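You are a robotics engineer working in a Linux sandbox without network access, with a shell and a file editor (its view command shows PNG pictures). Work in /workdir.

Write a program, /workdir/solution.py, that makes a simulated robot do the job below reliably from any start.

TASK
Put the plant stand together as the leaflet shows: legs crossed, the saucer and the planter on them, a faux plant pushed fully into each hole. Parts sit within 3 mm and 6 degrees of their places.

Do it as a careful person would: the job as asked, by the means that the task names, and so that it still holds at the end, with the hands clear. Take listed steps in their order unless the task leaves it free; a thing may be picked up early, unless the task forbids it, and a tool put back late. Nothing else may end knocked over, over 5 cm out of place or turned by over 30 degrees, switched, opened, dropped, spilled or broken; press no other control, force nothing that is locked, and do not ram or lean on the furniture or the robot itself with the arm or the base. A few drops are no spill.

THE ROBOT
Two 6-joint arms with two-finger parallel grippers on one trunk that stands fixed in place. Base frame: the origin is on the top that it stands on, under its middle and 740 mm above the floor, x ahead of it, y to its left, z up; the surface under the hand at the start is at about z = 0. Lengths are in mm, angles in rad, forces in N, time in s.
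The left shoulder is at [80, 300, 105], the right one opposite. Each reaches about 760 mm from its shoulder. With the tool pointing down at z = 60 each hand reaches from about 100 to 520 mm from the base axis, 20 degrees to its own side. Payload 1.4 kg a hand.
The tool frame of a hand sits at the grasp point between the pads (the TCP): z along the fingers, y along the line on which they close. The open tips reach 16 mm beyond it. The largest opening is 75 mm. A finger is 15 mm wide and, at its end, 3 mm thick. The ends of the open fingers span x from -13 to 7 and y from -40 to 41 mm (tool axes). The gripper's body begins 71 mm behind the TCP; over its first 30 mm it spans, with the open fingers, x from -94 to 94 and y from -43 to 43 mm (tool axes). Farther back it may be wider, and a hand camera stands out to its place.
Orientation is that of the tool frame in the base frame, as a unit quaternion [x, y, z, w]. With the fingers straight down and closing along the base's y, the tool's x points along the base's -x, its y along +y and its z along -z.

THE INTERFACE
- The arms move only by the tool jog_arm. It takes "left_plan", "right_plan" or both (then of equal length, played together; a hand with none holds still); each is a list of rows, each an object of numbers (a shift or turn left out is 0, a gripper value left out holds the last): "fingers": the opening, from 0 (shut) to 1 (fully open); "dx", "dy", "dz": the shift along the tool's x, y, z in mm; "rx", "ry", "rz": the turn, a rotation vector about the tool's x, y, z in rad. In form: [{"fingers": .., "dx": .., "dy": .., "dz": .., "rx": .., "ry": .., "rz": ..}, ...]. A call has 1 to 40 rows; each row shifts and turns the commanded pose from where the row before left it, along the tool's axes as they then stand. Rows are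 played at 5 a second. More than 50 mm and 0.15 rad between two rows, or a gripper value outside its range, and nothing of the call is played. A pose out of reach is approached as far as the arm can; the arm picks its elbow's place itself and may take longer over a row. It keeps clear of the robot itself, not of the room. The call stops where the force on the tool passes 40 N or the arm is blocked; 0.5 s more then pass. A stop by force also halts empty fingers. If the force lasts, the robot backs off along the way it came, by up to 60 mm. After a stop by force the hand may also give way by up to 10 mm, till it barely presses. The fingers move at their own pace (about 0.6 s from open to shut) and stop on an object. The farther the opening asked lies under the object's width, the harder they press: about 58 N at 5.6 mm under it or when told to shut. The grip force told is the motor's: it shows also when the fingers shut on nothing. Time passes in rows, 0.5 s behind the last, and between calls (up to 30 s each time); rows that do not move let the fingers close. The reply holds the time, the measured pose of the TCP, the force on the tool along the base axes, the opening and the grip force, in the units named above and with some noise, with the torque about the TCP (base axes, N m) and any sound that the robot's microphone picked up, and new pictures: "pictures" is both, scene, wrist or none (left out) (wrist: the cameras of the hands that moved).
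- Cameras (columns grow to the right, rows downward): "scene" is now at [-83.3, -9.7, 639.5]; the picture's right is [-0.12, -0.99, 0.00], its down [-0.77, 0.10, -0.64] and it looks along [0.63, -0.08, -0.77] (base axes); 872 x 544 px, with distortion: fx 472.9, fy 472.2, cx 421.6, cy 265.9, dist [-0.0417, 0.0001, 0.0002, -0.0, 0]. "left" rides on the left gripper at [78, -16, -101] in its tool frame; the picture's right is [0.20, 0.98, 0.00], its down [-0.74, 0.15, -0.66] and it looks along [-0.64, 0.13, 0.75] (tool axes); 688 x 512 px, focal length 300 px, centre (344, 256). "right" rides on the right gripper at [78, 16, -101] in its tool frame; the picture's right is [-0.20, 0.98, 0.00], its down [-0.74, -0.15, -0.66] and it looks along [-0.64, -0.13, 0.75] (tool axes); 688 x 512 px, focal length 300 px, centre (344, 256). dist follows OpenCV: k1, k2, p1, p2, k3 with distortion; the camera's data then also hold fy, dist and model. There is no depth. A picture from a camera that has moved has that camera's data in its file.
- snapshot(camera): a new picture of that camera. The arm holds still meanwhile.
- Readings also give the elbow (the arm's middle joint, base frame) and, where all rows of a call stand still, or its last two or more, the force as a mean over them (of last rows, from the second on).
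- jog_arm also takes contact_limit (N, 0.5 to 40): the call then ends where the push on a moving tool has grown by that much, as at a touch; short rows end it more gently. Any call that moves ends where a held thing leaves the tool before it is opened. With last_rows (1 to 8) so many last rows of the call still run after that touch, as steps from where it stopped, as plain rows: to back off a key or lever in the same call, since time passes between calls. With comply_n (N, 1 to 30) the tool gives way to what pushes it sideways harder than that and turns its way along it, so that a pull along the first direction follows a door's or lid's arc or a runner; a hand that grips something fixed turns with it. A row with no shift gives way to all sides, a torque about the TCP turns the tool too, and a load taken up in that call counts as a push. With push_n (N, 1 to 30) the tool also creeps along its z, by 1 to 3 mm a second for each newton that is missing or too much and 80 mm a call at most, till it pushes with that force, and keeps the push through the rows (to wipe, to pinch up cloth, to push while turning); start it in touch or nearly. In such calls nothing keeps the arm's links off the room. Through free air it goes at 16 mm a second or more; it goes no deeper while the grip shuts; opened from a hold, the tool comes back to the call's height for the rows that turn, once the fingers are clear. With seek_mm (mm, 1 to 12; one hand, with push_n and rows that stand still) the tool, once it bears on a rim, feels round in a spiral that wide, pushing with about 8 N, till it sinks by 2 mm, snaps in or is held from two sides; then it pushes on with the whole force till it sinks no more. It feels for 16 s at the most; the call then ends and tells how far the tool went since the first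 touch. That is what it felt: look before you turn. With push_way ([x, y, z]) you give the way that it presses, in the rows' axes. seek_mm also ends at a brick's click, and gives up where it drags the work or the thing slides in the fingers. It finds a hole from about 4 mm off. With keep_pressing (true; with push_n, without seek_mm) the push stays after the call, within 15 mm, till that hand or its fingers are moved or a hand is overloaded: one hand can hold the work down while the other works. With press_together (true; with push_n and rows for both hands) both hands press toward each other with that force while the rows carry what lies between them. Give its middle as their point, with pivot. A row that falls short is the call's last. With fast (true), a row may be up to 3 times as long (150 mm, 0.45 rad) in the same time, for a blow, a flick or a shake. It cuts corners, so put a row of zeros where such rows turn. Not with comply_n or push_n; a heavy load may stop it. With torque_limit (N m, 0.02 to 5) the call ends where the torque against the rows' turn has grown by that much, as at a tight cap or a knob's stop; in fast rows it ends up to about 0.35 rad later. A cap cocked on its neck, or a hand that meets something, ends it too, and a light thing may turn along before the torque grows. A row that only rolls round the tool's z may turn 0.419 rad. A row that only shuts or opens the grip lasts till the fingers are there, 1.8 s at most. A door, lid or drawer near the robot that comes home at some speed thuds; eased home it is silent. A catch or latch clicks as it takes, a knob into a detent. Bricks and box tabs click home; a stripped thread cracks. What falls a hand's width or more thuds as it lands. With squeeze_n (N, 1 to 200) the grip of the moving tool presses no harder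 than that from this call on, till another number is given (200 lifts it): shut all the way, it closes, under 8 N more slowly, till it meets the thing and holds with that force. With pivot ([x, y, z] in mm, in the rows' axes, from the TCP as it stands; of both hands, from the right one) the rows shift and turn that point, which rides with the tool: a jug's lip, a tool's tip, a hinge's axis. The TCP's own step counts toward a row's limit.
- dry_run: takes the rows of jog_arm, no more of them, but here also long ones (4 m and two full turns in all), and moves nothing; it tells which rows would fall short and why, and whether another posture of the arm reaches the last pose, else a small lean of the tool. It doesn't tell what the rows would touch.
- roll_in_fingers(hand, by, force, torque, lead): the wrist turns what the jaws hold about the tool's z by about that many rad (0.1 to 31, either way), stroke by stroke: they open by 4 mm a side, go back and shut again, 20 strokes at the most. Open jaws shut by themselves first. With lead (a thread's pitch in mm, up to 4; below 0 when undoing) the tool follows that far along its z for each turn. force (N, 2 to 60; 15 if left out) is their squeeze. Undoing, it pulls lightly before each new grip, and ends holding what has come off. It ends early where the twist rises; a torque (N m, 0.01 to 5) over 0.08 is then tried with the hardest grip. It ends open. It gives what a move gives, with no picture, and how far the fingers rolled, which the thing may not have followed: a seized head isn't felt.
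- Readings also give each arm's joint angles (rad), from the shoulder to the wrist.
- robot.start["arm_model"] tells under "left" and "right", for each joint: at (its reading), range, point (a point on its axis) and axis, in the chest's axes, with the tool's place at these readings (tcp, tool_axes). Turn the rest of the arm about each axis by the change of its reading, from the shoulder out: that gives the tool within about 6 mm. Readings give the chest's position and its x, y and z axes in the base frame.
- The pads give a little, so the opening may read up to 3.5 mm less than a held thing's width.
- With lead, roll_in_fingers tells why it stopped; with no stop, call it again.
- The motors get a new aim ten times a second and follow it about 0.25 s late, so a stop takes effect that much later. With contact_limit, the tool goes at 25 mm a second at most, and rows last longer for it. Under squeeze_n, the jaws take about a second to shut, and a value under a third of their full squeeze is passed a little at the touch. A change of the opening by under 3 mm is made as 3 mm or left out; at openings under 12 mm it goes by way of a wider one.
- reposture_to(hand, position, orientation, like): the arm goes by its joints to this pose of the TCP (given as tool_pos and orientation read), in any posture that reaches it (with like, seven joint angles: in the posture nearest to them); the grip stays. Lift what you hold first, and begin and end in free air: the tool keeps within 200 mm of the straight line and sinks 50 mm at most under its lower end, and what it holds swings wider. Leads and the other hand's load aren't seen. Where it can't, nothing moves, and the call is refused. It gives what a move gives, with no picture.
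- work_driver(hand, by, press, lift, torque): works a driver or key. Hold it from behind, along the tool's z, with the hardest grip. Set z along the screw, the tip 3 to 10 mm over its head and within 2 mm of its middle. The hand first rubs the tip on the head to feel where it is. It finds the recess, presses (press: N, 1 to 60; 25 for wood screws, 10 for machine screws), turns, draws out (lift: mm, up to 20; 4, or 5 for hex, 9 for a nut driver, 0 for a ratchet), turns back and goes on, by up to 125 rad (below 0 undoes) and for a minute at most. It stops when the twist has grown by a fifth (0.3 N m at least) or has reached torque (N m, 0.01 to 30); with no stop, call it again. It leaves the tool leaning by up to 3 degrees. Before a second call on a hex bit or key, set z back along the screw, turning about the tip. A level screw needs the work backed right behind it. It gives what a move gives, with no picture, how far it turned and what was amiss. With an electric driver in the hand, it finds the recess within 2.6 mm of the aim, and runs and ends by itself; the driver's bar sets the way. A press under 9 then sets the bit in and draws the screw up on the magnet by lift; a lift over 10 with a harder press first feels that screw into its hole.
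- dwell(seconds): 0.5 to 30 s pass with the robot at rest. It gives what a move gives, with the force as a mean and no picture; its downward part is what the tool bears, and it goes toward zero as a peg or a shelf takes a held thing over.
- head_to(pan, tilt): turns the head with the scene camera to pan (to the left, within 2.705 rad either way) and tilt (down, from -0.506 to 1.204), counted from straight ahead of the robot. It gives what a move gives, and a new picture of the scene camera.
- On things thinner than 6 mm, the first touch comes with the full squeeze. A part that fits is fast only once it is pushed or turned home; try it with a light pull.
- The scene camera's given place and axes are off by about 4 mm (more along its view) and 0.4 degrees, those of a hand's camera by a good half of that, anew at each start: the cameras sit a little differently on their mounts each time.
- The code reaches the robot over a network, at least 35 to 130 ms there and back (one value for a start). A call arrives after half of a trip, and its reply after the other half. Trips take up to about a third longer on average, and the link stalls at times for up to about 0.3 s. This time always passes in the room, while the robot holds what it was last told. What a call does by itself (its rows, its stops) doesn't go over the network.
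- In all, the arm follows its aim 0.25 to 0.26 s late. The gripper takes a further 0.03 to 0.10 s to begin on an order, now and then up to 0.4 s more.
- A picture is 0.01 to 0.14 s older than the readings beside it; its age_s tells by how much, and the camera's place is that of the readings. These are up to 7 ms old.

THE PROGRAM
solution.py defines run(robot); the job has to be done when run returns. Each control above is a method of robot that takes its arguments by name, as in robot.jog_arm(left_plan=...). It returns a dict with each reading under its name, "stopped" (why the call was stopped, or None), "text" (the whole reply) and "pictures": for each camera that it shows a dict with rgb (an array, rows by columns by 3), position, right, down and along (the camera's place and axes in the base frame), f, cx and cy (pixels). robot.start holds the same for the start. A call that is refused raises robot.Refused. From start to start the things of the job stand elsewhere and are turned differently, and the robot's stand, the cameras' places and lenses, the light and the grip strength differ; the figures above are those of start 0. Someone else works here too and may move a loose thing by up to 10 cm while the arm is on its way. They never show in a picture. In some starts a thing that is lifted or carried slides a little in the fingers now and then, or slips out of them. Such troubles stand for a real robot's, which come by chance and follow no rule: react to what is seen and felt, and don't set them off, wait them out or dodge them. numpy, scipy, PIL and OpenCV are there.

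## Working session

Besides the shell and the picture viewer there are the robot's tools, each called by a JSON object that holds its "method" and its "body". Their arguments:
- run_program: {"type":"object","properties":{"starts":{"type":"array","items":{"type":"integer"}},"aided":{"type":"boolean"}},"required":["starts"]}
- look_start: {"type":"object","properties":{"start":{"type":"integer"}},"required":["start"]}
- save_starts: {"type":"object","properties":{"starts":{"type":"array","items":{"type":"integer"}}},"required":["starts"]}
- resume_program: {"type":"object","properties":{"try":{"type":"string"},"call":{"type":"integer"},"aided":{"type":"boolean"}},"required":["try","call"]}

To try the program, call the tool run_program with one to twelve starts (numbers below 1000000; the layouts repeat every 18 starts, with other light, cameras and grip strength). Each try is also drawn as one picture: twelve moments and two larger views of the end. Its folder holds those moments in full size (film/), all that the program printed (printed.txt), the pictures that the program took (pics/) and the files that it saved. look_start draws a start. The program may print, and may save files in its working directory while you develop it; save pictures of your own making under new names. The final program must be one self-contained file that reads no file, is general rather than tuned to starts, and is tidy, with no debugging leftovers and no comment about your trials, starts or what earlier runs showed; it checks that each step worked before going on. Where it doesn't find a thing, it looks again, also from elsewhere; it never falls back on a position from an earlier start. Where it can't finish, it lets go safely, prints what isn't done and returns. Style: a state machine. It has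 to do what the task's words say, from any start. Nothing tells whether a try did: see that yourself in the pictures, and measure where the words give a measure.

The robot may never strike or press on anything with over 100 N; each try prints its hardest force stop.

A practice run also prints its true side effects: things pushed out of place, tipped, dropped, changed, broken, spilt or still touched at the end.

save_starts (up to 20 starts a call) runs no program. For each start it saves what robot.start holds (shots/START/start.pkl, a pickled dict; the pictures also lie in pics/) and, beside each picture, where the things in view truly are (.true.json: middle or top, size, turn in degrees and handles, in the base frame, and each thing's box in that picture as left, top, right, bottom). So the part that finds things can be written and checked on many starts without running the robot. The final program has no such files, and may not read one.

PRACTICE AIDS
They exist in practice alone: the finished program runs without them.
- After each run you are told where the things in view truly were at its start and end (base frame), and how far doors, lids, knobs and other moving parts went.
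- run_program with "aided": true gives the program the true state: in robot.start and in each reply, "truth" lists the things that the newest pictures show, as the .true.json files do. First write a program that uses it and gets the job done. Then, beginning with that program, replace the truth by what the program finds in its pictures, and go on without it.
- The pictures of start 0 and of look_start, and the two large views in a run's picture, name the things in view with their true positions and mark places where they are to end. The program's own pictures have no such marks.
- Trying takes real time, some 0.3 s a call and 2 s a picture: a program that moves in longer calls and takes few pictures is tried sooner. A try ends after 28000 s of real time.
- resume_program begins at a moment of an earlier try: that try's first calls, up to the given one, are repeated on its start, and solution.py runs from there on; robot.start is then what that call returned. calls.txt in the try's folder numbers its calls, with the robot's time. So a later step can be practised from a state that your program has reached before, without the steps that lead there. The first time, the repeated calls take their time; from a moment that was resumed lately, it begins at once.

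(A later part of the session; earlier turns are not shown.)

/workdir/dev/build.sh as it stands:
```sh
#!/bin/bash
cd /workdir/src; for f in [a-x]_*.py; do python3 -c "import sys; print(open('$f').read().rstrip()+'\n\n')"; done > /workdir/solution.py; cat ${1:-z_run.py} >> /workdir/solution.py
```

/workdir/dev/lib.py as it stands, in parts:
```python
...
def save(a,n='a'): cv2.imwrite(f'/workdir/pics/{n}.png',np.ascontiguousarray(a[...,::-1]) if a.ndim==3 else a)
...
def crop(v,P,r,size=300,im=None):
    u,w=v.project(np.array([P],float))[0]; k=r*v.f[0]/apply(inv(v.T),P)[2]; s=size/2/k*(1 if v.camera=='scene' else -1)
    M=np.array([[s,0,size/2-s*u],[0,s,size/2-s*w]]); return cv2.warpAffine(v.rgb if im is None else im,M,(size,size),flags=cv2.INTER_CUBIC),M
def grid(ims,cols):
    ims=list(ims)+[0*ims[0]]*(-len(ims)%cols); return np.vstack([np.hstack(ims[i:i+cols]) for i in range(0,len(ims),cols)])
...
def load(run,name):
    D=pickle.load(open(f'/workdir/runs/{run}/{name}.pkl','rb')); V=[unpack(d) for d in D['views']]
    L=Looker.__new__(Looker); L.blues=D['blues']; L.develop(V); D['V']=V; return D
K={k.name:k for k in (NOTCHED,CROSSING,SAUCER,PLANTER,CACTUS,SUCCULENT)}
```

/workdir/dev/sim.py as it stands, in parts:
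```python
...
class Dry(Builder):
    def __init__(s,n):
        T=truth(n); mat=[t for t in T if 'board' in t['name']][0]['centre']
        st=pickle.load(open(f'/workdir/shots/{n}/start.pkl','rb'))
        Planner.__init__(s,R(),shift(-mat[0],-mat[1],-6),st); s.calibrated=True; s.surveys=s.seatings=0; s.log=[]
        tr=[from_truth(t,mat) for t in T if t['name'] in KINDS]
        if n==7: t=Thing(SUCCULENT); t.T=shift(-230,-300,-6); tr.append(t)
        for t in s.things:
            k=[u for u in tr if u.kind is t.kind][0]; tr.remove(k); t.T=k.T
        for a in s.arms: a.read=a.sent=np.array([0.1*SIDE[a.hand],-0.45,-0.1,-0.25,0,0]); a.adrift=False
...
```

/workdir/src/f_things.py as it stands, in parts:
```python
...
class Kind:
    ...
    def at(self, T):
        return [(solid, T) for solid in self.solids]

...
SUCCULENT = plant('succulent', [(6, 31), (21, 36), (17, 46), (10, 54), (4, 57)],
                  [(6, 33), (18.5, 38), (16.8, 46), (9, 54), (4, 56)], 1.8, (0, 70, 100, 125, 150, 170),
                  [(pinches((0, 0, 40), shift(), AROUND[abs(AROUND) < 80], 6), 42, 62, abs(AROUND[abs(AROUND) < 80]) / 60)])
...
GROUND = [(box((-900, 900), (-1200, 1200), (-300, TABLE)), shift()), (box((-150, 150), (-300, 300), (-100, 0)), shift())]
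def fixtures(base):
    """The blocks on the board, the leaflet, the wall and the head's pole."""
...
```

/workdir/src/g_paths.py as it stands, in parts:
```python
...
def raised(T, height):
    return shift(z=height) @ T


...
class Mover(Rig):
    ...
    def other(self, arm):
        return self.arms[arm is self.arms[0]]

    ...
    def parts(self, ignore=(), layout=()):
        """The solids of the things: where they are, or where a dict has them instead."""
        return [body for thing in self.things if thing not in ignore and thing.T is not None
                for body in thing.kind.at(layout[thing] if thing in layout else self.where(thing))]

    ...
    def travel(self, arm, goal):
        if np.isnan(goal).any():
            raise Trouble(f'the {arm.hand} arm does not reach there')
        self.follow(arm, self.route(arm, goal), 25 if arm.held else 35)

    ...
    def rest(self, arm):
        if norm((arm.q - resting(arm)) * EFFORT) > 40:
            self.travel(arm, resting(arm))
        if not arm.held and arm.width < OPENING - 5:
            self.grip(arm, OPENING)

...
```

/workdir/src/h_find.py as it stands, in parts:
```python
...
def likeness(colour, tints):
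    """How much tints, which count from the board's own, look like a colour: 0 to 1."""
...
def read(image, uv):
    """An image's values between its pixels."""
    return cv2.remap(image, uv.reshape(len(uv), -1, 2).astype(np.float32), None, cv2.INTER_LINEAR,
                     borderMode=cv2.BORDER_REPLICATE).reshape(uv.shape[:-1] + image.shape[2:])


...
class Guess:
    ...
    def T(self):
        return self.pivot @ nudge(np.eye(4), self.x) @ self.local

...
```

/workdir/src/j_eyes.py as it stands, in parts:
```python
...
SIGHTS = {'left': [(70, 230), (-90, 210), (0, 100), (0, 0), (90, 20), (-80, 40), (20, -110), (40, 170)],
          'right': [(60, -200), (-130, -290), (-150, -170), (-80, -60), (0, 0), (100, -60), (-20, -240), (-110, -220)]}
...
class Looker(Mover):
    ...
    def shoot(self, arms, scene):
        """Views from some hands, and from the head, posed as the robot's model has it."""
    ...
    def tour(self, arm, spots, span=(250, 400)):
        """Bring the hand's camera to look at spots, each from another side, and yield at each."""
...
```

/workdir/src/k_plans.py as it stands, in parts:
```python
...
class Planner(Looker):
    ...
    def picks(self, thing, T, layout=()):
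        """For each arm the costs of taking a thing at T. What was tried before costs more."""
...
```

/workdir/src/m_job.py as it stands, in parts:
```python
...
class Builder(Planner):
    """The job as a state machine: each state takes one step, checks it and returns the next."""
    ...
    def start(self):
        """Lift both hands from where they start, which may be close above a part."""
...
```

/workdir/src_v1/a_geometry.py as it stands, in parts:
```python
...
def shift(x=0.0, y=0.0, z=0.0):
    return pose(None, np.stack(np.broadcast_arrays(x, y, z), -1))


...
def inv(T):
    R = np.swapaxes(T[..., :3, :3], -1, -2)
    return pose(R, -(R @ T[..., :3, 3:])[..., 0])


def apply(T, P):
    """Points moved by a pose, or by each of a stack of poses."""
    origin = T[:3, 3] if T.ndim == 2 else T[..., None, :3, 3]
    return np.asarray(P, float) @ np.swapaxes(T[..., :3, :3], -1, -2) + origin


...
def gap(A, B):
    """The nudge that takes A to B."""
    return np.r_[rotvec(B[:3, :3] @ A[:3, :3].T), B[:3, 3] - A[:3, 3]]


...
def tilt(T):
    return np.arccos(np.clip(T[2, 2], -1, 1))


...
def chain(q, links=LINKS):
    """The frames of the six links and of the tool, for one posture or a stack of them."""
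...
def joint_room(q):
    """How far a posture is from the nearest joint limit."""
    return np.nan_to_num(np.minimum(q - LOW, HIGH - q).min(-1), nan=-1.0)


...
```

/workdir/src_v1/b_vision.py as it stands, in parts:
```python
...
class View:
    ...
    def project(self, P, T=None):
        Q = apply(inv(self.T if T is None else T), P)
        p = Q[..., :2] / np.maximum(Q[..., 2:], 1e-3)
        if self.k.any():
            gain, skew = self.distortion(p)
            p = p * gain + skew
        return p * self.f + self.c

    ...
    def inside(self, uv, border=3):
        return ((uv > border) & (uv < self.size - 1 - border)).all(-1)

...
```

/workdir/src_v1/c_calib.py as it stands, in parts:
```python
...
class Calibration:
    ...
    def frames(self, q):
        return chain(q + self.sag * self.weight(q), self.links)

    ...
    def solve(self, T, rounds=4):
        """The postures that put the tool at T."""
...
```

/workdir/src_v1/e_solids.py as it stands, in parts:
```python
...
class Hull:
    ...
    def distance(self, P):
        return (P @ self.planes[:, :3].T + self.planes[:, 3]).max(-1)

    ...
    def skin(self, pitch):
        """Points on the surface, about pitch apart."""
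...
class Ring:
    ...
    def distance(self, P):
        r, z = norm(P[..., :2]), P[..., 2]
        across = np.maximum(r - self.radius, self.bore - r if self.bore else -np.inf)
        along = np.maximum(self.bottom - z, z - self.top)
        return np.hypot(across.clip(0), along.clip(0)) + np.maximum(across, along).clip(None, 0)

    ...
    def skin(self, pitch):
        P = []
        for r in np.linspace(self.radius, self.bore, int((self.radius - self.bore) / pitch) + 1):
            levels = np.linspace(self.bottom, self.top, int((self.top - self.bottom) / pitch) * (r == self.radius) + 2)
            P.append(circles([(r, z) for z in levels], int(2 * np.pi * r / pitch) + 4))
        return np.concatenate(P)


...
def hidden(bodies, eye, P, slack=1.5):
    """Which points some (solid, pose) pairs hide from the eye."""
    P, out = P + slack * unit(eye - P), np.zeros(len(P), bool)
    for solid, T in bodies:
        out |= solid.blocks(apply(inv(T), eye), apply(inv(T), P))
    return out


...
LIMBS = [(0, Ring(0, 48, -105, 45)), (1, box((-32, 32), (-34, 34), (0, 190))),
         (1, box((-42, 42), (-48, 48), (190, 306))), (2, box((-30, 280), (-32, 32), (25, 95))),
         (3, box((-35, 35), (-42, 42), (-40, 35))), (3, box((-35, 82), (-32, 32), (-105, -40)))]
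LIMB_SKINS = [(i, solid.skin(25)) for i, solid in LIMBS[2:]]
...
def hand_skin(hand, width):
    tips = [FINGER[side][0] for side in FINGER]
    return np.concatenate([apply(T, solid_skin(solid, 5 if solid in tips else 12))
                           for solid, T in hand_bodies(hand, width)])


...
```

View /workdir/pics/a.png

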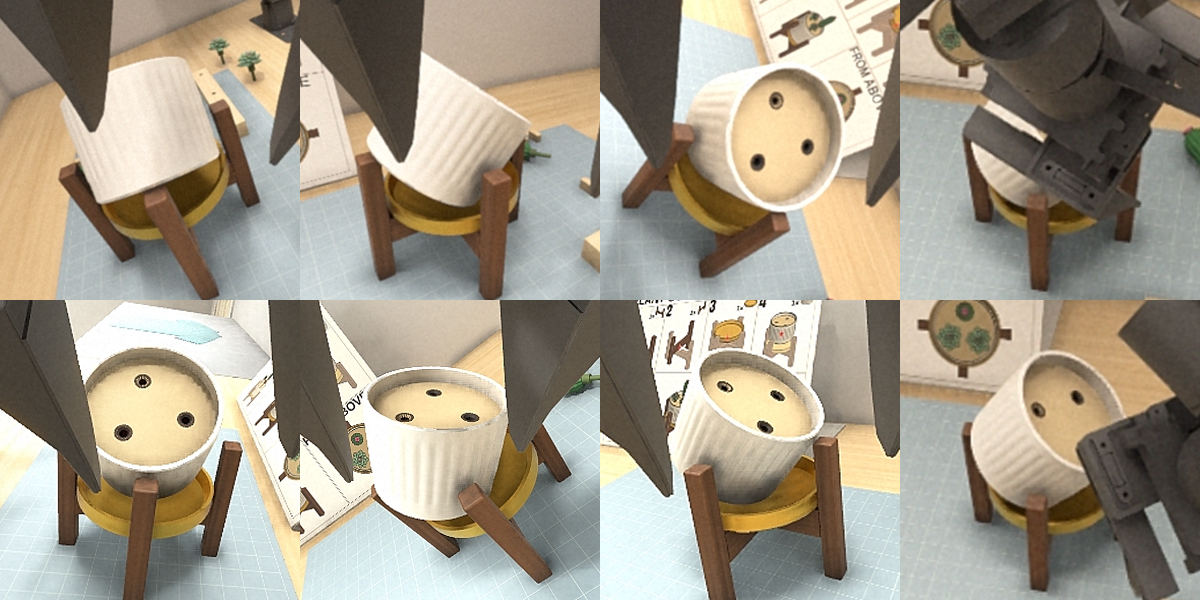

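```bash
cd /workdir/runs; sed -n 3p 023_start7/log.txt | cut -c1-260; grep -A40 "REPLY" 023_start7/log.txt | grep -v "^  settle" | cut -c1-200 | tail -24;  echo; grep -n -m1 -A42 "^approach.*succ" 023_start1/log.txt | grep -v "^[0-9]*-  settle" | cut -c1-200
```

```text
  located notc [ 0.2  0.2 62.4] t0 | cros [  60.3 -200.    62.4] t0 | sauc [-89.7 204.    8.3] t1 | plan [ 80.3 215.   40.9] t1 | succ [-214.6 -251.5   21.9] t2 | succ [-142.6 -227.    29. ] t1 | cact [-48.6  -1.1  14.4] t90
survey 622s call341 plan r w0.0 
  look51 call360 lllsrrrss 87 89 82 -- 78 84 83 
  located plan [ 64.6 169.5  41. ] t1
choose 675s call360 plan r w75.0 [180.5  69.5   1. ]
approach 675s call360 plan l w75.0 
  look52 call364 ls 86 84 85 86 63 80 74 plan [ 64.6 169.3  40.8] t0.4 err[ 0.6  0.3 -0.2] yaw0 t0
  look53 call367 ls 89 79 79 87 63 81 74 plan [ 64.2 168.7  40.4] t0.3 err[ 0.2 -0.3 -0.6] yaw-0 t0
take_hold 701s call375 plan l w22.4 
decide 706s call377 plan l w3.9 
  look54 call379 ls 86 80 74 88 67 79 74 plan [ 55.2 175.   58.2] t2.8 err[ 0.2  0.  -0.8] yaw-0 t3
carry 707s call379 plan l w3.9 
  look55 call383 lrs 87 78 77 77 0 80 83 plan [  4.   -0.5 178.4] t0.9 err[-0.   0.5 -0.6] yaw-0 t1 | sauc [ 0.4  0.9 74.2] t0.3 err[ 0.4 -0.1  0.2] yaw-0 t0
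align 721s call384 plan l w3.9 [10.9 58.   6.4]
  look56 call386 lrs 86 80 78 83 0 80 83 plan [ -5.9  10.3 168.2] t6.3 err[ 0.1  0.3 -0.8] yaw1 t6 | sauc [ 0.6  0.8 74.3] t0.3 err[ 0.6 -0.2  0.3] yaw-0 t0
  look57 call396 lrs 87 80 80 85 0 78 83 plan [ -4.8   5.7 181. ] t7.9 err[ 0.2 -0.3 -1. ] yaw0 t8 | sauc [-0.   0.5 74.3] t0.4 err[-0.  -0.5  0.3] yaw-0 t0
  look58 call406 lrs 86 82 81 86 0 80 82 plan [ -5.2   5.8 180. ] t7.8 err[-0.2 -0.2 -1. ] yaw1 t8 | sauc [ 0.2  0.7 74.3] t0.3 err[ 0.2 -0.3  0.3] yaw-0 t0
lower 743s call406 plan l w3.9 [ 7.4 69.5  7.8]
seat 750s call408 plan l w3.9 [1.  0.  1.3]
  look59 call410 lrs 89 80 70 82 0 80 83 plan [ -0.3   0.6 111.1] t0.6 err[-0.3 -0.4 -0.9] yaw-0 t1 | sauc [ 0.   0.7 74.6] t0.3 err[ 0.  -0.3  0.6] yaw-0 t0
release 751s call410 plan l w3.9 [0.3 0.6 0.8]
  look60 call415 lrs 87 76 68 78 0 80 83 plan [ -0.8   1.2 110.8] t0.3 err[-0.8  1.2 -0.2] yaw-0 t0 | sauc [-0.   1.6 74.7] t0.3 err[-0.   0.6  0.7] yaw-0 t0
choose 761s call415 plan l w21.8 [0.7 0.3 0.8]
finish 761s call415 plan l w21.8 
END 772.3 [('notc', array([2. , 0.5, 0.1])), ('cros', array([0.9, 0.4, 0.4])), ('sauc', array([0.3, 1.1, 0.3])), ('plan', array([0.7, 0.3, 0.8])), ('succ', array([342. , 122.7,   2.1])), ('succ', arra

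70:approach 396s call195 succ l w21.8 
71-  look26 call200 ls 0 0 0 48 51 14 0 succ [-210.3 -299.    22.3] t2.0 err[ 0.7 -0.  -0.7] yaw-0 t0
72-  look27 call203 ls 0 0 0 47 -- 11 0 
73-  TROUBLE Trouble('the succulent is not where it was')
74-recover 415s call203 succ l w61.6 
75-choose 421s call205 succ l w61.6 
76-survey 421s call205 succ l w61.6 
77-  look28 call219 lllsrs 89 76 73 88 -- 56 82 
78-  located succ [-210.8 -300.9   23. ] t7
79-choose 461s call219 succ l w74.8 [379.6 122.    6.9]
80-approach 461s call219 succ l w74.8 
81-  look29 call223 ls 0 0 0 63 51 4 63 succ [-208.8 -300.8   21.2] t3.5 err[ 2.2 -1.8 -1.8] yaw0 t0
82-  look30 call226 ls 41 0 0 70 49 16 63 succ [-208.7 -300.8   21.2] t3.5 err[ 2.3 -1.8 -1.8] yaw0 t0
85-take_hold 489s call235 succ l w61.6 
86-decide 495s call237 succ l w41.8 
87-  look31 call239 ls 41 0 0 73 62 14 66 succ [-207.5 -300.4   47.7] t3.6 err[ 2.5 -1.4 -2.3] yaw0 t4
88-carry 496s call239 succ l w41.8 
89-  look32 call244 lrs 88 85 75 87 64 32 0 succ [-10.7  25.4 193.8] t1.2 err[0.3 0.4 0.8] yaw0 t1 | plan [  0.4  -0.2 110.8] t0.6 err[ 0.4 -0.2 -0.2] yaw-0 t0
90-align 521s call245 succ l w41.8 [ 3.2 31.4  2.4]
91-  look33 call247 lrs 90 87 79 86 68 20 0 succ [-15.5  26.6 175.9] t4.0 err[-0.5  0.6  0.9] yaw0 t3 | plan [  0.2  -0.  110.6] t0.4 err[ 0.2 -0.  -0.4] yaw-0 t0
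93-  look34 call257 lrs 90 88 82 88 69 29 0 succ [-16.2  26.1 175.3] t3.6 err[0.8 1.1 0.3] yaw0 t3 | plan [  0.9   0.6 110.5] t0.5 err[ 0.9  0.6 -0.5] yaw-0 t0
94-lower 533s call257 succ l w41.8 [ 3.6 30.8  3.1]
95-seat 539s call259 succ l w41.8 [1.  0.7 0.8]
96-  press 12 [-0.   0.1  0.  -0.1 -0.2 -0.2]
97-  look35 call265 lrs 92 83 78 82 57 31 0 succ [-12.9  25.6 145.4] t1.0 err[0.1 1.6 0.4] yaw0 t0 | plan [  1.2   0.2 110.3] t0.4 err[ 0.2  1.2 -0.7] yaw1 t0
98-release 545s call265 succ l w41.8 [1.4 1.  1.2]
99-  look36 call270 lrs 89 86 71 82 79 23 0 succ [-12.   25.2 146.6] t0.1 err[1.  1.2 1.6] yaw0 t0 | plan [  1.3  -0.  110.6] t0.5 err[ 0.3  1.  -0.4] yaw1 t0
100-choose 554s call270 succ l w53.9 [1.2 2.  0.6]
101-approach 554s call270 succ l w53.9 
102-  look37 call275 ls 0 0 0 0 0 45 0 succ [-259.8 -201.7   31.6] t131.7 err[  5.2 -10.7   8.6] yaw0 t0
103-  TROUBLE Trouble('the succulent has moved')
104-recover 569s call275 succ l w33.9 
105-choose 572s call276 succ l w33.9 [304.5 113.3 131.2]
106-approach 572s call276 succ l w33.9 
107-  look38 call280 ls 0 59 0 0 0 54 0 succ [-259.2 -196.2   40.1] t138.8 err[ 5.8 -5.2 17.1] yaw0 t0
108-  TROUBLE Trouble('the succulent has moved')
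109-recover 577s call280 succ l w33.9 
110-choose 583s call282 succ l w33.9 [300.8 104.7 138.3]
111-approach 583s call282 succ l w33.9 
112-  look39 call286 ls 83 80 48 28 0 43 0 succ [-258.2 -192.8   40.1] t138.7 err[ 6.8 -1.8 17.1] yaw0 t0
```

```bash
cd /workdir/dev; export OMP_NUM_THREADS=1 OPENBLAS_NUM_THREADS=1; rm -f ../pics/a.png; sed -n 3p ../runs/023_start1/log.txt | cut -c1-260; python - <<'E'
from lib import *
ims=[]
def tri(v,P):
    f=lambda c:np.repeat((255*crop(v,P,45,150,likeness(c,v.tints).astype(np.float32))[0].clip(0,1)).astype(np.uint8)[...,None],3,2)
    return [crop(v,P,45,150)[0],f('succulent')]
D=load('023_start1','search000'); P=np.array([-265,-191,28.])
for v in D['V']:
    if v.inside(v.project(P[None]))[0] and apply(inv(v.T),P)[2]>0 and not hidden(v.robot,v.T[:3,3],P[None])[0]:
        ims+=tri(v,P); u=v.project(P[None]+[0,0,8])[0].astype(int); print(v.camera,np.median(v.tints[u[1]-3:u[1]+4,u[0]-3:u[0]+4].reshape(-1,3),0))
for nm,P in (('look026',(-211,-299,28)),('look027',(-211,-299,28)),('look037',P),('look039',P)):
    D=load('023_start1',nm); P=np.array(P,float)
    for v in D['V']:
        ims+=tri(v,P); u=v.project(P[None]+[0,0,8])[0].astype(int); print(nm,v.camera,np.median(v.tints[u[1]-3:u[1]+4,u[0]-3:u[0]+4].reshape(-1,3),0))
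save(grid(ims,8))
E
```

```text
  located notc [ 0.3  0.2 62.7] t0 | cros [  60.4 -199.9   62.4] t0 | sauc [-124.7  218.8    8.6] t1 | plan [ 81.3 256.   40.2] t1 | succ [-210.8 -299.6   22.5] t3 | succ [-273.5 -198.    17.6] t124 | cact [ 137.9 -134.8   14.4] t90
left [-0.05 -0.31 -0.61]
left [-0.05 -0.29 -0.2 ]
right [ 0.04 -0.25 -0.26]
right [-0.02 -0.29 -0.27]
right [ 0.13 -0.15  0.02]
scene [-0.   -0.28 -0.39]
look026 left [-0.06 -0.33 -0.56]
look026 scene [ 0.   -0.28 -0.71]
look027 left [-0.07 -0.32 -0.39]
look027 scene [ 0.14 -0.1  -1.53]
look037 left [ 0.05 -0.27 -0.45]
look037 scene [ 0.02 -0.27 -0.5 ]
look039 left [ 0.04 -0.28 -0.17]
look039 scene [ 0.04 -0.25 -0.47]
```

View /workdir/pics/a.png

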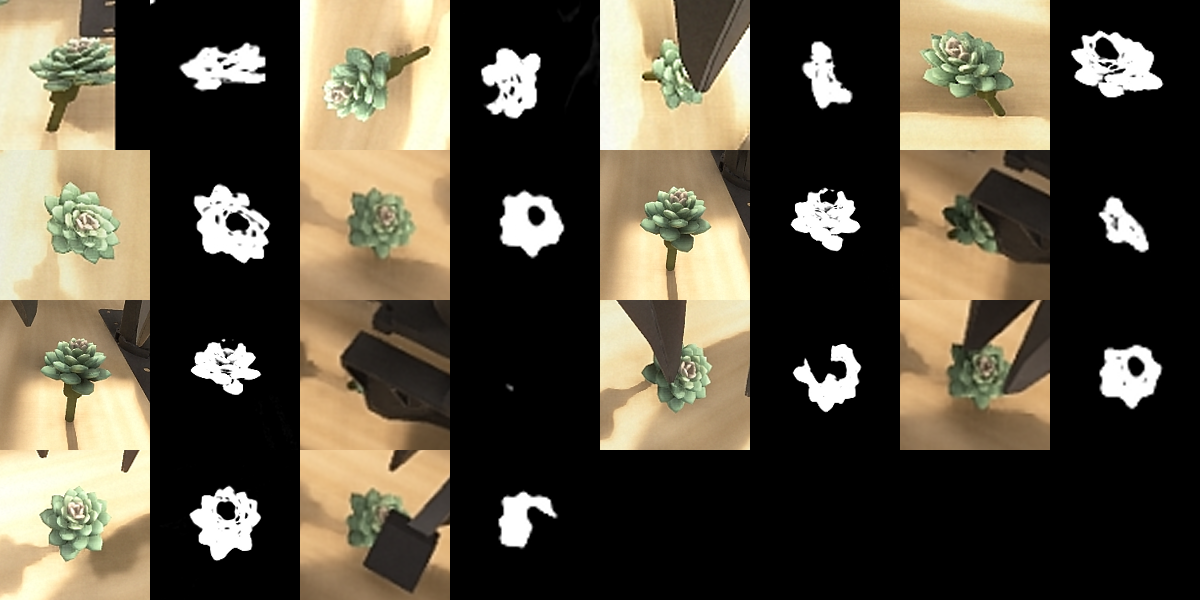

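```bash
cd /workdir/dev; export OMP_NUM_THREADS=1 OPENBLAS_NUM_THREADS=1; cat > c1.py <<'E'
from lib import *
for n in (0,1,2,3,4,5,7,9,10,11,17):
    run=f'023_start{n}'; D=load(run,'search000'); L=pickle.load(open(f'../runs/{run}/look000.pkl','rb'))
    things=[(K[nm],T) for nm,T,*_ in L['things']]; bodies=[b for k,T in things for b in k.at(T)]+fixtures(D['base'])
    S={c:[] for c in('left','right','scene')}; TB={c:[] for c in S}; CS={c:[] for c in S}
    for v in D['V']:
        for k,T in things[4:]:
            if n==1 and k is SUCCULENT and tilt(T)>1: T=shift(-265,-191,-6)
            P=apply(T,[[0,0,z] for z in (8,14,20,26)]); uv=v.project(P); z=apply(inv(v.T),P)[:,2]
            ok=v.inside(uv)&(z>0)&(z<330)&~hidden(v.robot+bodies,v.T[:3,3],P,7)
            if ok.any(): (S if k is SUCCULENT else CS)[v.camera]+=list(read(v.tints,uv[ok]))
        P=np.array([(x,y,-6) for x in range(-290,-160,10) for y in range(-300,200,20)],float); uv=v.project(P); z=apply(inv(v.T),P)[:,2]
        ok=v.inside(uv)&(z>0)&~hidden(v.robot+bodies,v.T[:3,3],P,7)
        if ok.any(): TB[v.camera]+=list(read(v.tints,uv[ok]))
    for c in ('left','right'):
        f=lambda A:(np.median(A,0),round(float(likeness('stem',np.array(A)).mean()),2)) if len(A) else ''
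        t=np.array(TB[c]); dark=t[t[:,2]<np.percentile(t[:,2],25)]
        print(n,c[0],'succ',*f(S[c]),'cact',*f(CS[c]),'table',np.median(t,0),np.median(dark,0),'blue',np.median(D['blues'][c],0))
E
python c1.py
```

```text
0 l succ [ 0.02 -0.59 -0.9 ] 1.0 cact [-0.03 -0.41 -0.39] 1.0 table [ 0.21 -0.27  0.17] [ 0.22 -0.27 -0.01] blue [-0.13  0.02]
0 r succ cact [-0.05 -0.42 -0.44] 0.9 table [ 0.12 -0.18  0.05] [ 0.19 -0.27 -0.06] blue [-0.11  0.01]
1 l succ [ 0.15 -0.64 -0.51] 0.11 cact [-0.03 -0.44 -0.51] 1.0 table [ 0.12 -0.2   0.21] [ 0.23 -0.29  0.  ] blue [-0.09  0.02]
1 r succ [-0.01 -0.31 -0.28] 0.64 cact table [ 0.12 -0.19  0.21] [ 0.23 -0.3  -0.01] blue [-0.08 -0.01]
2 l succ [ 0.11 -0.65 -1.26] 0.69 cact [-0.02 -0.54 -0.46] 0.91 table [ 0.21 -0.27  0.05] [ 0.22 -0.27 -0.26] blue [-0.13  0.06]
2 r succ [ 0.07 -0.65 -1.16] 1.0 cact [-0.06 -0.45 -0.68] 1.0 table [ 0.19 -0.25  0.01] [ 0.22 -0.27 -0.25] blue [-0.1   0.06]
3 l succ cact [-0.04 -0.38 -0.74] 1.0 table [ 0.12 -0.23  0.04] [ 0.19 -0.28 -0.07] blue [-0.05  0.  ]
3 r succ cact [-0.03 -0.39 -0.6 ] 1.0 table [ 0.07 -0.11  0.  ] [ 0.18 -0.28 -0.1 ] blue [-0.07  0.  ]
4 l succ cact [-0.01 -0.5  -0.26] 1.0 table [ 0.13 -0.2   0.11] [ 0.22 -0.28 -0.1 ] blue [-0.09 -0.01]
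4 r succ [-0.01 -0.63 -0.62] 1.0 cact table [ 0.14 -0.21  0.09] [ 0.2  -0.28 -0.03] blue [-0.08 -0.01]
5 l succ [ 0.02 -0.55 -0.67] 1.0 cact [-0.03 -0.46 -0.59] 0.92 table [ 0.18 -0.24  0.05] [ 0.22 -0.28 -0.09] blue [-0.12  0.06]
5 r succ [ 0.01 -0.58 -0.83] 1.0 cact table [ 0.18 -0.24  0.07] [ 0.22 -0.28 -0.12] blue [-0.14  0.07]
7 l succ cact [-0.03 -0.39 -0.54] 1.0 table [ 0.2  -0.26  0.09] [ 0.23 -0.27 -0.03] blue [-0.12  0.05]
7 r succ [ 0.01 -0.44 -1.07] 1.0 cact [-0.04 -0.38 -0.32] 0.92 table [ 0.11 -0.16  0.06] [ 0.13 -0.2  -0.02] blue [-0.1   0.03]
9 l succ [ 0.24 -0.3  -0.05] 0.0 cact [-0.34 -0.48 -0.5 ] 0.01 table [ 0.22 -0.28  0.08] [ 0.23 -0.29 -0.18] blue [-0.12  0.02]
9 r succ [ 0.05 -0.58 -1.12] 1.0 cact table [ 0.12 -0.18  0.09] [ 0.21 -0.29 -0.17] blue [-0.07  0.01]
10 l succ [ 0.01 -0.5  -0.82] 1.0 cact [-0.04 -0.43 -0.58] 1.0 table [ 0.15 -0.22  0.04] [ 0.17 -0.24 -0.07] blue [-0.08  0.02]
10 r succ [ 0.02 -0.57 -0.44] 1.0 cact [-0.01  0.01 -0.3 ] 0.0 table [ 0.11 -0.21  0.07] [ 0.2  -0.29 -0.04] blue [-0.05 -0.  ]
11 l succ [ 0.03 -0.6  -0.98] 1.0 cact [-0.03 -0.42 -0.42] 1.0 table [ 0.22 -0.27  0.12] [ 0.23 -0.28 -0.05] blue [-0.16  0.06]
11 r succ [ 0.07 -0.63 -1.34] 1.0 cact [-0.05 -0.42 -0.51] 1.0 table [ 0.16 -0.21  0.05] [ 0.21 -0.28 -0.13] blue [-0.08  0.02]
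17 l succ [ 0.04 -0.62 -1.2 ] 1.0 cact [-0.03 -0.39 -0.51] 1.0 table [ 0.17 -0.26  0.08] [ 0.22 -0.29 -0.1 ] blue [-0.05 -0.  ]
17 r succ [ 0.13 -0.56 -0.91] 0.5 cact [ 0.3  -0.19 -0.67] 0.0 table [ 0.12 -0.2   0.06] [ 0.21 -0.29 -0.17] blue [-0.1   0.04]
```

```bash
cd /workdir/dev; export OMP_NUM_THREADS=1 OPENBLAS_NUM_THREADS=1; grep -h -B1 "REPLY.*left the tool" ../runs/023*/log.txt | grep -v REPLY | cut -c1-60; sed -i 's/if n==7: t=Thing(SUCCULENT); t.T=shift(-230,-300,-6); tr.append(t)/if n==7: t=Thing(SUCCULENT); t.T=shift(-214.6,-251.5,-6); tr.append(t)/' sim.py; python - <<'E'
from sim import *
d=Dry(7); 
for t in d.things[4:6]:
    print(t.T[:3,3],{a.hand:np.isfinite(c).sum() for a,c in d.picks(t,t.T).items()})
t=d.things[5] if d.things[5].T[0,3]<-200 else d.things[4]
a=d.arms[1]; k=t.kind; tools=t.T@k.turns@k.grasps[:,None]; tools=tools[~k.by_stem]
for h in (0,55):
    Q=a.model.solve(raised(tools.reshape(-1,4,4),h)); ok=joint_room(Q)>.06
    print(h,ok.sum(),len(ok))
    if not ok.any(): continue
    Q=Q[ok]; fr=a.model.frames(Q); skin=hand_skin('right',62); hand=apply(fr[6],skin); limbs=np.concatenate([apply(fr[i],P) for i,P in LIMB_SKINS],1)
    own=[(LIMBS[0][1],a.model.root)]; up=[(s,shift()) for i,s in LIMBS if i==1]
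    M=np.c_[distance(own,hand).min(1),distance(own,limbs).min(1),distance(up,apply(inv(fr[1])@fr[6],skin[::3]),45.).min(1)-20,distance(d.parts([t]),hand).min(1),distance(GROUND+d.fixtures,hand).min(1)]
    for i in np.argsort(-M.min(1))[:5]: print(Q[i],M[i])
E
```

```text
take_hold 611s call299 succ l w34.1 
--
carry 171s call57 notc r w14.8 
--
carry 308s call143 plan l w2.8 
--
carry 165s call58 cros l w14.8 
--
carry 313s call147 sauc l w5.8 
--
carry 613s call337 plan r w3.4 
--
carry 236s call97 sauc r w5.6 
[-143. -227.    0.] {'left': np.int64(8), 'right': np.int64(131)}
[-214.6 -251.5   -6. ] {'left': np.int64(0), 'right': np.int64(0)}
0 306 540
[-1.12  0.17  0.76 -0.29  0.29 -0.36] [22.36 25.    6.93 18.   25.  ]
[-1.01 -0.2   0.87 -0.38  0.18 -0.53] [23.27 25.    6.92 17.76 25.  ]
[-0.93 -0.16  0.84 -0.37  0.16 -0.45] [25.  25.   6.9 16.5 25. ]
[-1.17 -0.06  0.86 -0.35  0.28 -0.51] [21.87 25.    6.59 19.19 25.  ]
[-1.26  0.31  0.76 -0.27  0.36 -0.32] [21.57 25.    6.28 20.02  9.13]
55 146 540
[-0.78 -0.36  0.69 -0.17  0.07 -0.44] [25.   25.    6.66 25.   25.  ]
[-0.54 -0.67  0.78 -0.26 -0.08 -0.5 ] [24.09 25.    5.7  25.   25.  ]
[-0.69 -0.52  0.73 -0.21 -0.   -0.53] [25.  25.   4.2 25.  25. ]
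[-0.84 -0.2   0.64 -0.12  0.13 -0.36] [25.  25.   3.9 25.  25. ]
[-0.74 -0.54  0.74 -0.2  -0.   -0.66] [18.06 25.    2.52 25.   25.  ]
```

```bash
cd /workdir/dev; cat > p6.py <<'E'
import pickle
class Stop(Exception): pass
def run(robot):
    b=Builder(robot); b.start(); out={'base':b.base}
    for arm in b.arms:
        b.rest(b.other(arm)); b.rest(arm)
        shots=[(*b.shoot([arm],False),arm.read,arm.sent) for _ in b.tour(arm,SIGHTS[arm.hand])]
        out[arm.hand]=[(dict(camera=v.camera,rgb=v.rgb,T=v.T,f=v.f,c=v.c,k=v.k,robot=[]),r,s) for v,r,s in shots]
    pickle.dump(out,open('calib.pkl','wb'))
    for t in b.things: t.T=shift(900,900)
    R=b.arms[1]; b.rest(R); b.travel(R,np.array([-.6,-.3,.3,-.5,0,0])); rng=np.random.default_rng(int(abs(b.base[0,3]*1000))%1000)
    Q=rng.uniform([-1.2,-.9,.3,-1.2,-.8,-2],[0,.4,1.4,-.1,.8,2],(3000,6)); fr=R.model.frames(Q); skin=hand_skin('right',75)
    up=[(s,shift()) for i,s in LIMBS if i==1]; own=[(LIMBS[0][1],R.model.root)]
    du=distance(up,apply(inv(fr[1])@fr[6],skin),60.).min(1); db=distance(own,apply(fr[6],skin),60.).min(1); z=apply(fr[6],skin)[...,2].min(1); res=[]
    for k in np.flatnonzero((np.minimum(du,db)>-5)&(np.minimum(du,db)<30)&(z>0))[:25]:
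        T=chain(np.linspace(R.sent,Q[k],25))[6]
        r=robot.dry_run(right_plan=[dict(zip(('rx','ry','rz','dx','dy','dz'),gap(np.eye(4),D).tolist())) for D in inv(T[:-1])@T[1:]])
        res.append((du[k],db[k],Q[k],r['text']))
    pickle.dump(res,open('probe.pkl','wb'))
E
./build.sh ../dev/p6.py
```

```text
(no output)
```

{"method": "run_program", "body": {"starts": [10,6,12,13,14,15,16,18,19,20]}}

```text
start 10: the program ran to its end; ended at 117 s after 66 calls; force stops 0; side effects: none; picture: runs/024_start10/film.png
truly, at the start (base frame, mm): crossing leg frame middle [428.0, -97.0, 69.0], turned 0.0 degrees; gilt saucer middle [288.0, 278.0, 14.0], turned -90.0 degrees; white planter middle [452.0, 378.0, 47.0], turned 36.0 degrees; faux cactus middle [511.0, 55.0, 21.0], turned -24.0 degrees; faux succulent middle [69.0, -93.0, 28.0], turned 105.0 degrees; faux succulent middle [243.0, -143.0, 35.0], turned -53.0 degrees; notched leg frame middle [368.0, 103.0, 69.0], turned -90.0 degrees; planter project board middle [368.0, 103.0, 15.0], turned -90.0 degrees; plant stand leaflet middle [638.0, 362.0, 133.0], turned -90.0 degrees
truly, at the end (base frame, mm): crossing leg frame middle [428.0, -97.0, 69.0], turned 0.0 degrees; gilt saucer middle [288.0, 278.0, 14.0], turned -90.0 degrees; white planter middle [452.0, 378.0, 47.0], turned 36.0 degrees; faux cactus middle [511.0, 55.0, 21.0], turned -24.0 degrees; faux succulent middle [69.0, -93.0, 28.0], turned 105.0 degrees; faux succulent middle [243.0, -143.0, 35.0], turned -53.0 degrees; notched leg frame middle [368.0, 103.0, 69.0], turned -90.0 degrees; planter project board middle [368.0, 103.0, 15.0], turned -90.0 degrees; plant stand leaflet middle [638.0, 362.0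, 133.0], turned -90.0 degrees

start 6: the program ran to its end; ended at 123 s after 66 calls; force stops 0; side effects: none; picture: runs/024_start6/film.png
truly, at the start (base frame, mm): crossing leg frame middle [428.0, -97.0, 69.0], turned 0.0 degrees; gilt saucer middle [289.0, 321.0, 14.0], turned 72.0 degrees; white planter middle [457.0, 216.0, 47.0], turned 101.0 degrees; faux cactus middle [357.0, -16.0, 21.0], turned 115.0 degrees; faux succulent middle [145.0, -206.0, 29.0], turned 110.0 degrees; faux succulent middle [165.0, -80.0, 29.0], turned 83.0 degrees; notched leg frame middle [368.0, 103.0, 69.0], turned -90.0 degrees; planter project board middle [368.0, 103.0, 15.0], turned -90.0 degrees; plant stand leaflet middle [647.0, 291.0, 133.0], turned -89.0 degrees
truly, at the end (base frame, mm): crossing leg frame middle [428.0, -97.0, 69.0], turned 0.0 degrees; gilt saucer middle [289.0, 321.0, 14.0], turned 72.0 degrees; white planter middle [457.0, 216.0, 47.0], turned 101.0 degrees; faux cactus middle [357.0, -16.0, 21.0], turned 115.0 degrees; faux succulent middle [145.0, -206.0, 29.0], turned 110.0 degrees; faux succulent middle [165.0, -80.0, 29.0], turned 83.0 degrees; notched leg frame middle [368.0, 103.0, 69.0], turned -90.0 degrees; planter project board middle [368.0, 103.0, 15.0], turned -90.0 degrees; plant stand leaflet middle [647.0, 291.0, 133.0], turned -89.0 degrees

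start 12: the program ran to its end; ended at 109 s after 64 calls; force stops 0; side effects: none; picture: runs/024_start12/film.png
truly, at the start (base frame, mm): crossing leg frame middle [428.0, -97.0, 69.0], turned 0.0 degrees; gilt saucer middle [259.0, 291.0, 14.0], turned 15.0 degrees; white planter middle [448.0, 335.0, 47.0], turned 113.0 degrees; faux cactus middle [404.0, -35.0, 21.0], turned -121.0 degrees; faux succulent middle [271.0, -267.0, 29.0], turned 58.0 degrees; faux succulent middle [119.0, -106.0, 29.0], turned 144.0 degrees; notched leg frame middle [368.0, 103.0, 69.0], turned -90.0 degrees; planter project board middle [368.0, 103.0, 15.0], turned -90.0 degrees; plant stand leaflet middle [650.0, 356.0, 133.0], turned -90.0 degrees
truly, at the end (base frame, mm): crossing leg frame middle [428.0, -97.0, 69.0], turned 0.0 degrees; gilt saucer middle [259.0, 291.0, 14.0], turned 15.0 degrees; white planter middle [448.0, 335.0, 47.0], turned 113.0 degrees; faux cactus middle [404.0, -35.0, 21.0], turned -121.0 degrees; faux succulent middle [271.0, -267.0, 29.0], turned 58.0 degrees; faux succulent middle [119.0, -106.0, 29.0], turned 144.0 degrees; notched leg frame middle [368.0, 103.0, 69.0], turned -90.0 degrees; planter project board middle [368.0, 103.0, 15.0], turned -90.0 degrees; plant stand leaflet middle [650.0, 356.0, 133.0], turned -90.0 degrees

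start 13: the program ran to its end; ended at 115 s after 64 calls; force stops 0; side effects: none; picture: runs/024_start13/film.png
truly, at the start (base frame, mm): crossing leg frame middle [428.0, -97.0, 69.0], turned 0.0 degrees; gilt saucer middle [289.0, 354.0, 14.0], turned 75.0 degrees; white planter middle [433.0, 331.0, 47.0], turned 89.0 degrees; faux cactus middle [307.0, 108.0, 21.0], turned -16.0 degrees; faux succulent middle [144.0, -159.0, 29.0], turned -74.0 degrees; faux succulent middle [110.0, -73.0, 29.0], turned -101.0 degrees; notched leg frame middle [368.0, 103.0, 69.0], turned -90.0 degrees; planter project board middle [368.0, 103.0, 15.0], turned -90.0 degrees; plant stand leaflet middle [642.0, 348.0, 133.0], turned -91.0 degrees
truly, at the end (base frame, mm): crossing leg frame middle [428.0, -97.0, 69.0], turned 0.0 degrees; gilt saucer middle [289.0, 354.0, 14.0], turned 75.0 degrees; white planter middle [433.0, 331.0, 47.0], turned 89.0 degrees; faux cactus middle [307.0, 108.0, 21.0], turned -16.0 degrees; faux succulent middle [144.0, -159.0, 29.0], turned -74.0 degrees; faux succulent middle [110.0, -73.0, 29.0], turned -101.0 degrees; notched leg frame middle [368.0, 103.0, 69.0], turned -90.0 degrees; planter project board middle [368.0, 103.0, 15.0], turned -90.0 degrees; plant stand leaflet middle [642.0, 348.0, 133.0], turned -91.0 degrees

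start 14: the program ran to its end; ended at 121 s after 67 calls; force stops 0; side effects: none; picture: runs/024_start14/film.png
truly, at the start (base frame, mm): crossing leg frame middle [428.0, -97.0, 69.0], turned 0.0 degrees; gilt saucer middle [271.0, 289.0, 14.0], turned -109.0 degrees; white planter middle [448.0, 359.0, 47.0], turned -118.0 degrees; faux cactus middle [417.0, 15.0, 21.0], turned 120.0 degrees; faux succulent middle [255.0, -285.0, 29.0], turned 53.0 degrees; faux succulent middle [178.0, -167.0, 29.0], turned -23.0 degrees; notched leg frame middle [368.0, 103.0, 69.0], turned -90.0 degrees; planter project board middle [368.0, 103.0, 15.0], turned -90.0 degrees; plant stand leaflet middle [646.0, 402.0, 133.0], turned -91.0 degrees
truly, at the end (base frame, mm): crossing leg frame middle [428.0, -97.0, 69.0], turned 0.0 degrees; gilt saucer middle [271.0, 289.0, 14.0], turned -109.0 degrees; white planter middle [448.0, 359.0, 47.0], turned -118.0 degrees; faux cactus middle [417.0, 15.0, 21.0], turned 120.0 degrees; faux succulent middle [255.0, -285.0, 29.0], turned 53.0 degrees; faux succulent middle [178.0, -167.0, 29.0], turned -23.0 degrees; notched leg frame middle [368.0, 103.0, 69.0], turned -90.0 degrees; planter project board middle [368.0, 103.0, 15.0], turned -90.0 degrees; plant stand leaflet middle [646.0, 402.0, 133.0], turned -91.0 degrees

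start 15: the program ran to its end; ended at 123 s after 67 calls; force stops 0; side effects: none; picture: runs/024_start15/film.png
truly, at the start (base frame, mm): crossing leg frame middle [428.0, -147.0, 69.0], turned 0.0 degrees; gilt saucer middle [244.0, 238.0, 14.0], turned -96.0 degrees; white planter middle [439.0, 305.0, 47.0], turned 135.0 degrees; faux cactus middle [463.0, 37.0, 21.0], turned 125.0 degrees; faux succulent middle [154.0, -156.0, 29.0], turned -64.0 degrees; faux succulent middle [227.0, -253.0, 29.0], turned -180.0 degrees; plant stand leaflet middle [641.0, 280.0, 133.0], turned -91.0 degrees; notched leg frame middle [368.0, 53.0, 69.0], turned -90.0 degrees; planter project board middle [368.0, 53.0, 15.0], turned -90.0 degrees
truly, at the end (base frame, mm): crossing leg frame middle [428.0, -147.0, 69.0], turned 0.0 degrees; gilt saucer middle [244.0, 238.0, 14.0], turned -96.0 degrees; white planter middle [439.0, 305.0, 47.0], turned 135.0 degrees; faux cactus middle [463.0, 37.0, 21.0], turned 125.0 degrees; faux succulent middle [154.0, -156.0, 29.0], turned -64.0 degrees; faux succulent middle [227.0, -253.0, 29.0], turned -180.0 degrees; notched leg frame middle [368.0, 53.0, 69.0], turned -90.0 degrees; plant stand leaflet middle [641.0, 280.0, 133.0], turned -91.0 degrees; planter project board middle [368.0, 53.0, 15.0], turned -90.0 degrees

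start 16: the program ran to its end; ended at 118 s after 64 calls; force stops 0; side effects: none; picture: runs/024_start16/film.png
truly, at the start (base frame, mm): crossing leg frame middle [428.0, -97.0, 69.0], turned 0.0 degrees; gilt saucer middle [280.0, 332.0, 14.0], turned -119.0 degrees; white planter middle [446.0, 391.0, 47.0], turned -105.0 degrees; faux cactus middle [284.0, 78.0, 21.0], turned 48.0 degrees; faux succulent middle [208.0, -84.0, 29.0], turned -144.0 degrees; faux succulent middle [231.0, -181.0, 35.0], turned 25.0 degrees; notched leg frame middle [368.0, 103.0, 69.0], turned -90.0 degrees; plant stand leaflet middle [636.0, 349.0, 133.0], turned -90.0 degrees; planter project board middle [368.0, 103.0, 15.0], turned -90.0 degrees
truly, at the end (base frame, mm): crossing leg frame middle [428.0, -97.0, 69.0], turned 0.0 degrees; gilt saucer middle [280.0, 332.0, 14.0], turned -119.0 degrees; white planter middle [446.0, 391.0, 47.0], turned -105.0 degrees; faux cactus middle [284.0, 78.0, 21.0], turned 48.0 degrees; faux succulent middle [208.0, -84.0, 29.0], turned -144.0 degrees; faux succulent middle [231.0, -181.0, 35.0], turned 25.0 degrees; notched leg frame middle [368.0, 103.0, 69.0], turned -90.0 degrees; planter project board middle [368.0, 103.0, 15.0], turned -90.0 degrees; plant stand leaflet middle [636.0, 349.0, 133.0], turned -90.0 degrees

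start 18: the program ran to its end; ended at 119 s after 67 calls; force stops 0; side effects: none; picture: runs/024_start18/film.png
truly, at the start (base frame, mm): crossing leg frame middle [428.0, -197.0, 69.0], turned 0.0 degrees; gilt saucer middle [266.0, 264.0, 14.0], turned 158.0 degrees; white planter middle [435.0, 290.0, 47.0], turned 170.0 degrees; faux cactus middle [436.0, 11.0, 21.0], turned 13.0 degrees; faux succulent middle [256.0, -356.0, 29.0], turned 55.0 degrees; faux succulent middle [124.0, -200.0, 29.0], turned 85.0 degrees; plant stand leaflet middle [638.0, 262.0, 133.0], turned -90.0 degrees; notched leg frame middle [368.0, 3.0, 69.0], turned -90.0 degrees; planter project board middle [368.0, 3.0, 15.0], turned -90.0 degrees
truly, at the end (base frame, mm): crossing leg frame middle [428.0, -197.0, 69.0], turned 0.0 degrees; gilt saucer middle [266.0, 264.0, 14.0], turned 158.0 degrees; white planter middle [435.0, 290.0, 47.0], turned 170.0 degrees; faux cactus middle [436.0, 11.0, 21.0], turned 13.0 degrees; faux succulent middle [256.0, -356.0, 29.0], turned 55.0 degrees; faux succulent middle [124.0, -200.0, 29.0], turned 85.0 degrees; notched leg frame middle [368.0, 3.0, 69.0], turned -90.0 degrees; plant stand leaflet middle [638.0, 262.0, 133.0], turned -90.0 degrees

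start 19: the program ran to its end; ended at 114 s after 64 calls; force stops 0; side effects: none; picture: runs/024_start19/film.png
truly, at the start (base frame, mm): crossing leg frame middle [428.0, -97.0, 69.0], turned 0.0 degrees; gilt saucer middle [243.0, 322.0, 14.0], turned 142.0 degrees; white planter middle [453.0, 358.0, 47.0], turned 58.0 degrees; faux cactus middle [506.0, -32.0, 21.0], turned -53.0 degrees; faux succulent middle [103.0, -88.0, 29.0], turned -120.0 degrees; faux succulent middle [157.0, -196.0, 29.0], turned 52.0 degrees; notched leg frame middle [368.0, 103.0, 69.0], turned -90.0 degrees; planter project board middle [368.0, 103.0, 15.0], turned -90.0 degrees; plant stand leaflet middle [647.0, 370.0, 133.0], turned -90.0 degrees
truly, at the end (base frame, mm): crossing leg frame middle [428.0, -97.0, 69.0], turned 0.0 degrees; gilt saucer middle [243.0, 322.0, 14.0], turned 142.0 degrees; white planter middle [453.0, 358.0, 47.0], turned 58.0 degrees; faux cactus middle [506.0, -32.0, 21.0], turned -53.0 degrees; faux succulent middle [103.0, -88.0, 29.0], turned -120.0 degrees; faux succulent middle [157.0, -196.0, 29.0], turned 52.0 degrees; notched leg frame middle [368.0, 103.0, 69.0], turned -90.0 degrees; planter project board middle [368.0, 103.0, 15.0], turned -90.0 degrees; plant stand leaflet middle [647.0, 370.0, 133.0], turned -90.0 degrees

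start 20: the program ran to its end; ended at 113 s after 64 calls; force stops 0; side effects: none; picture: runs/024_start20/film.png
truly, at the start (base frame, mm): crossing leg frame middle [428.0, -97.0, 69.0], turned 0.0 degrees; gilt saucer middle [253.0, 346.0, 14.0], turned 144.0 degrees; white planter middle [434.0, 372.0, 47.0], turned -95.0 degrees; faux cactus middle [455.0, 140.0, 21.0], turned 173.0 degrees; faux succulent middle [276.0, -281.0, 29.0], turned 11.0 degrees; faux succulent middle [166.0, -133.0, 29.0], turned -34.0 degrees; notched leg frame middle [368.0, 103.0, 69.0], turned -90.0 degrees; plant stand leaflet middle [638.0, 355.0, 133.0], turned -90.0 degrees; planter project board middle [368.0, 103.0, 15.0], turned -90.0 degrees
truly, at the end (base frame, mm): crossing leg frame middle [428.0, -97.0, 69.0], turned 0.0 degrees; gilt saucer middle [253.0, 346.0, 14.0], turned 144.0 degrees; white planter middle [434.0, 372.0, 47.0], turned -95.0 degrees; faux cactus middle [455.0, 140.0, 21.0], turned 173.0 degrees; faux succulent middle [276.0, -281.0, 29.0], turned 11.0 degrees; faux succulent middle [166.0, -133.0, 29.0], turned -34.0 degrees; notched leg frame middle [368.0, 103.0, 69.0], turned -90.0 degrees; planter project board middle [368.0, 103.0, 15.0], turned -90.0 degrees; plant stand leaflet middle [638.0, 355.0, 133.0], turned -90.0 degrees
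```

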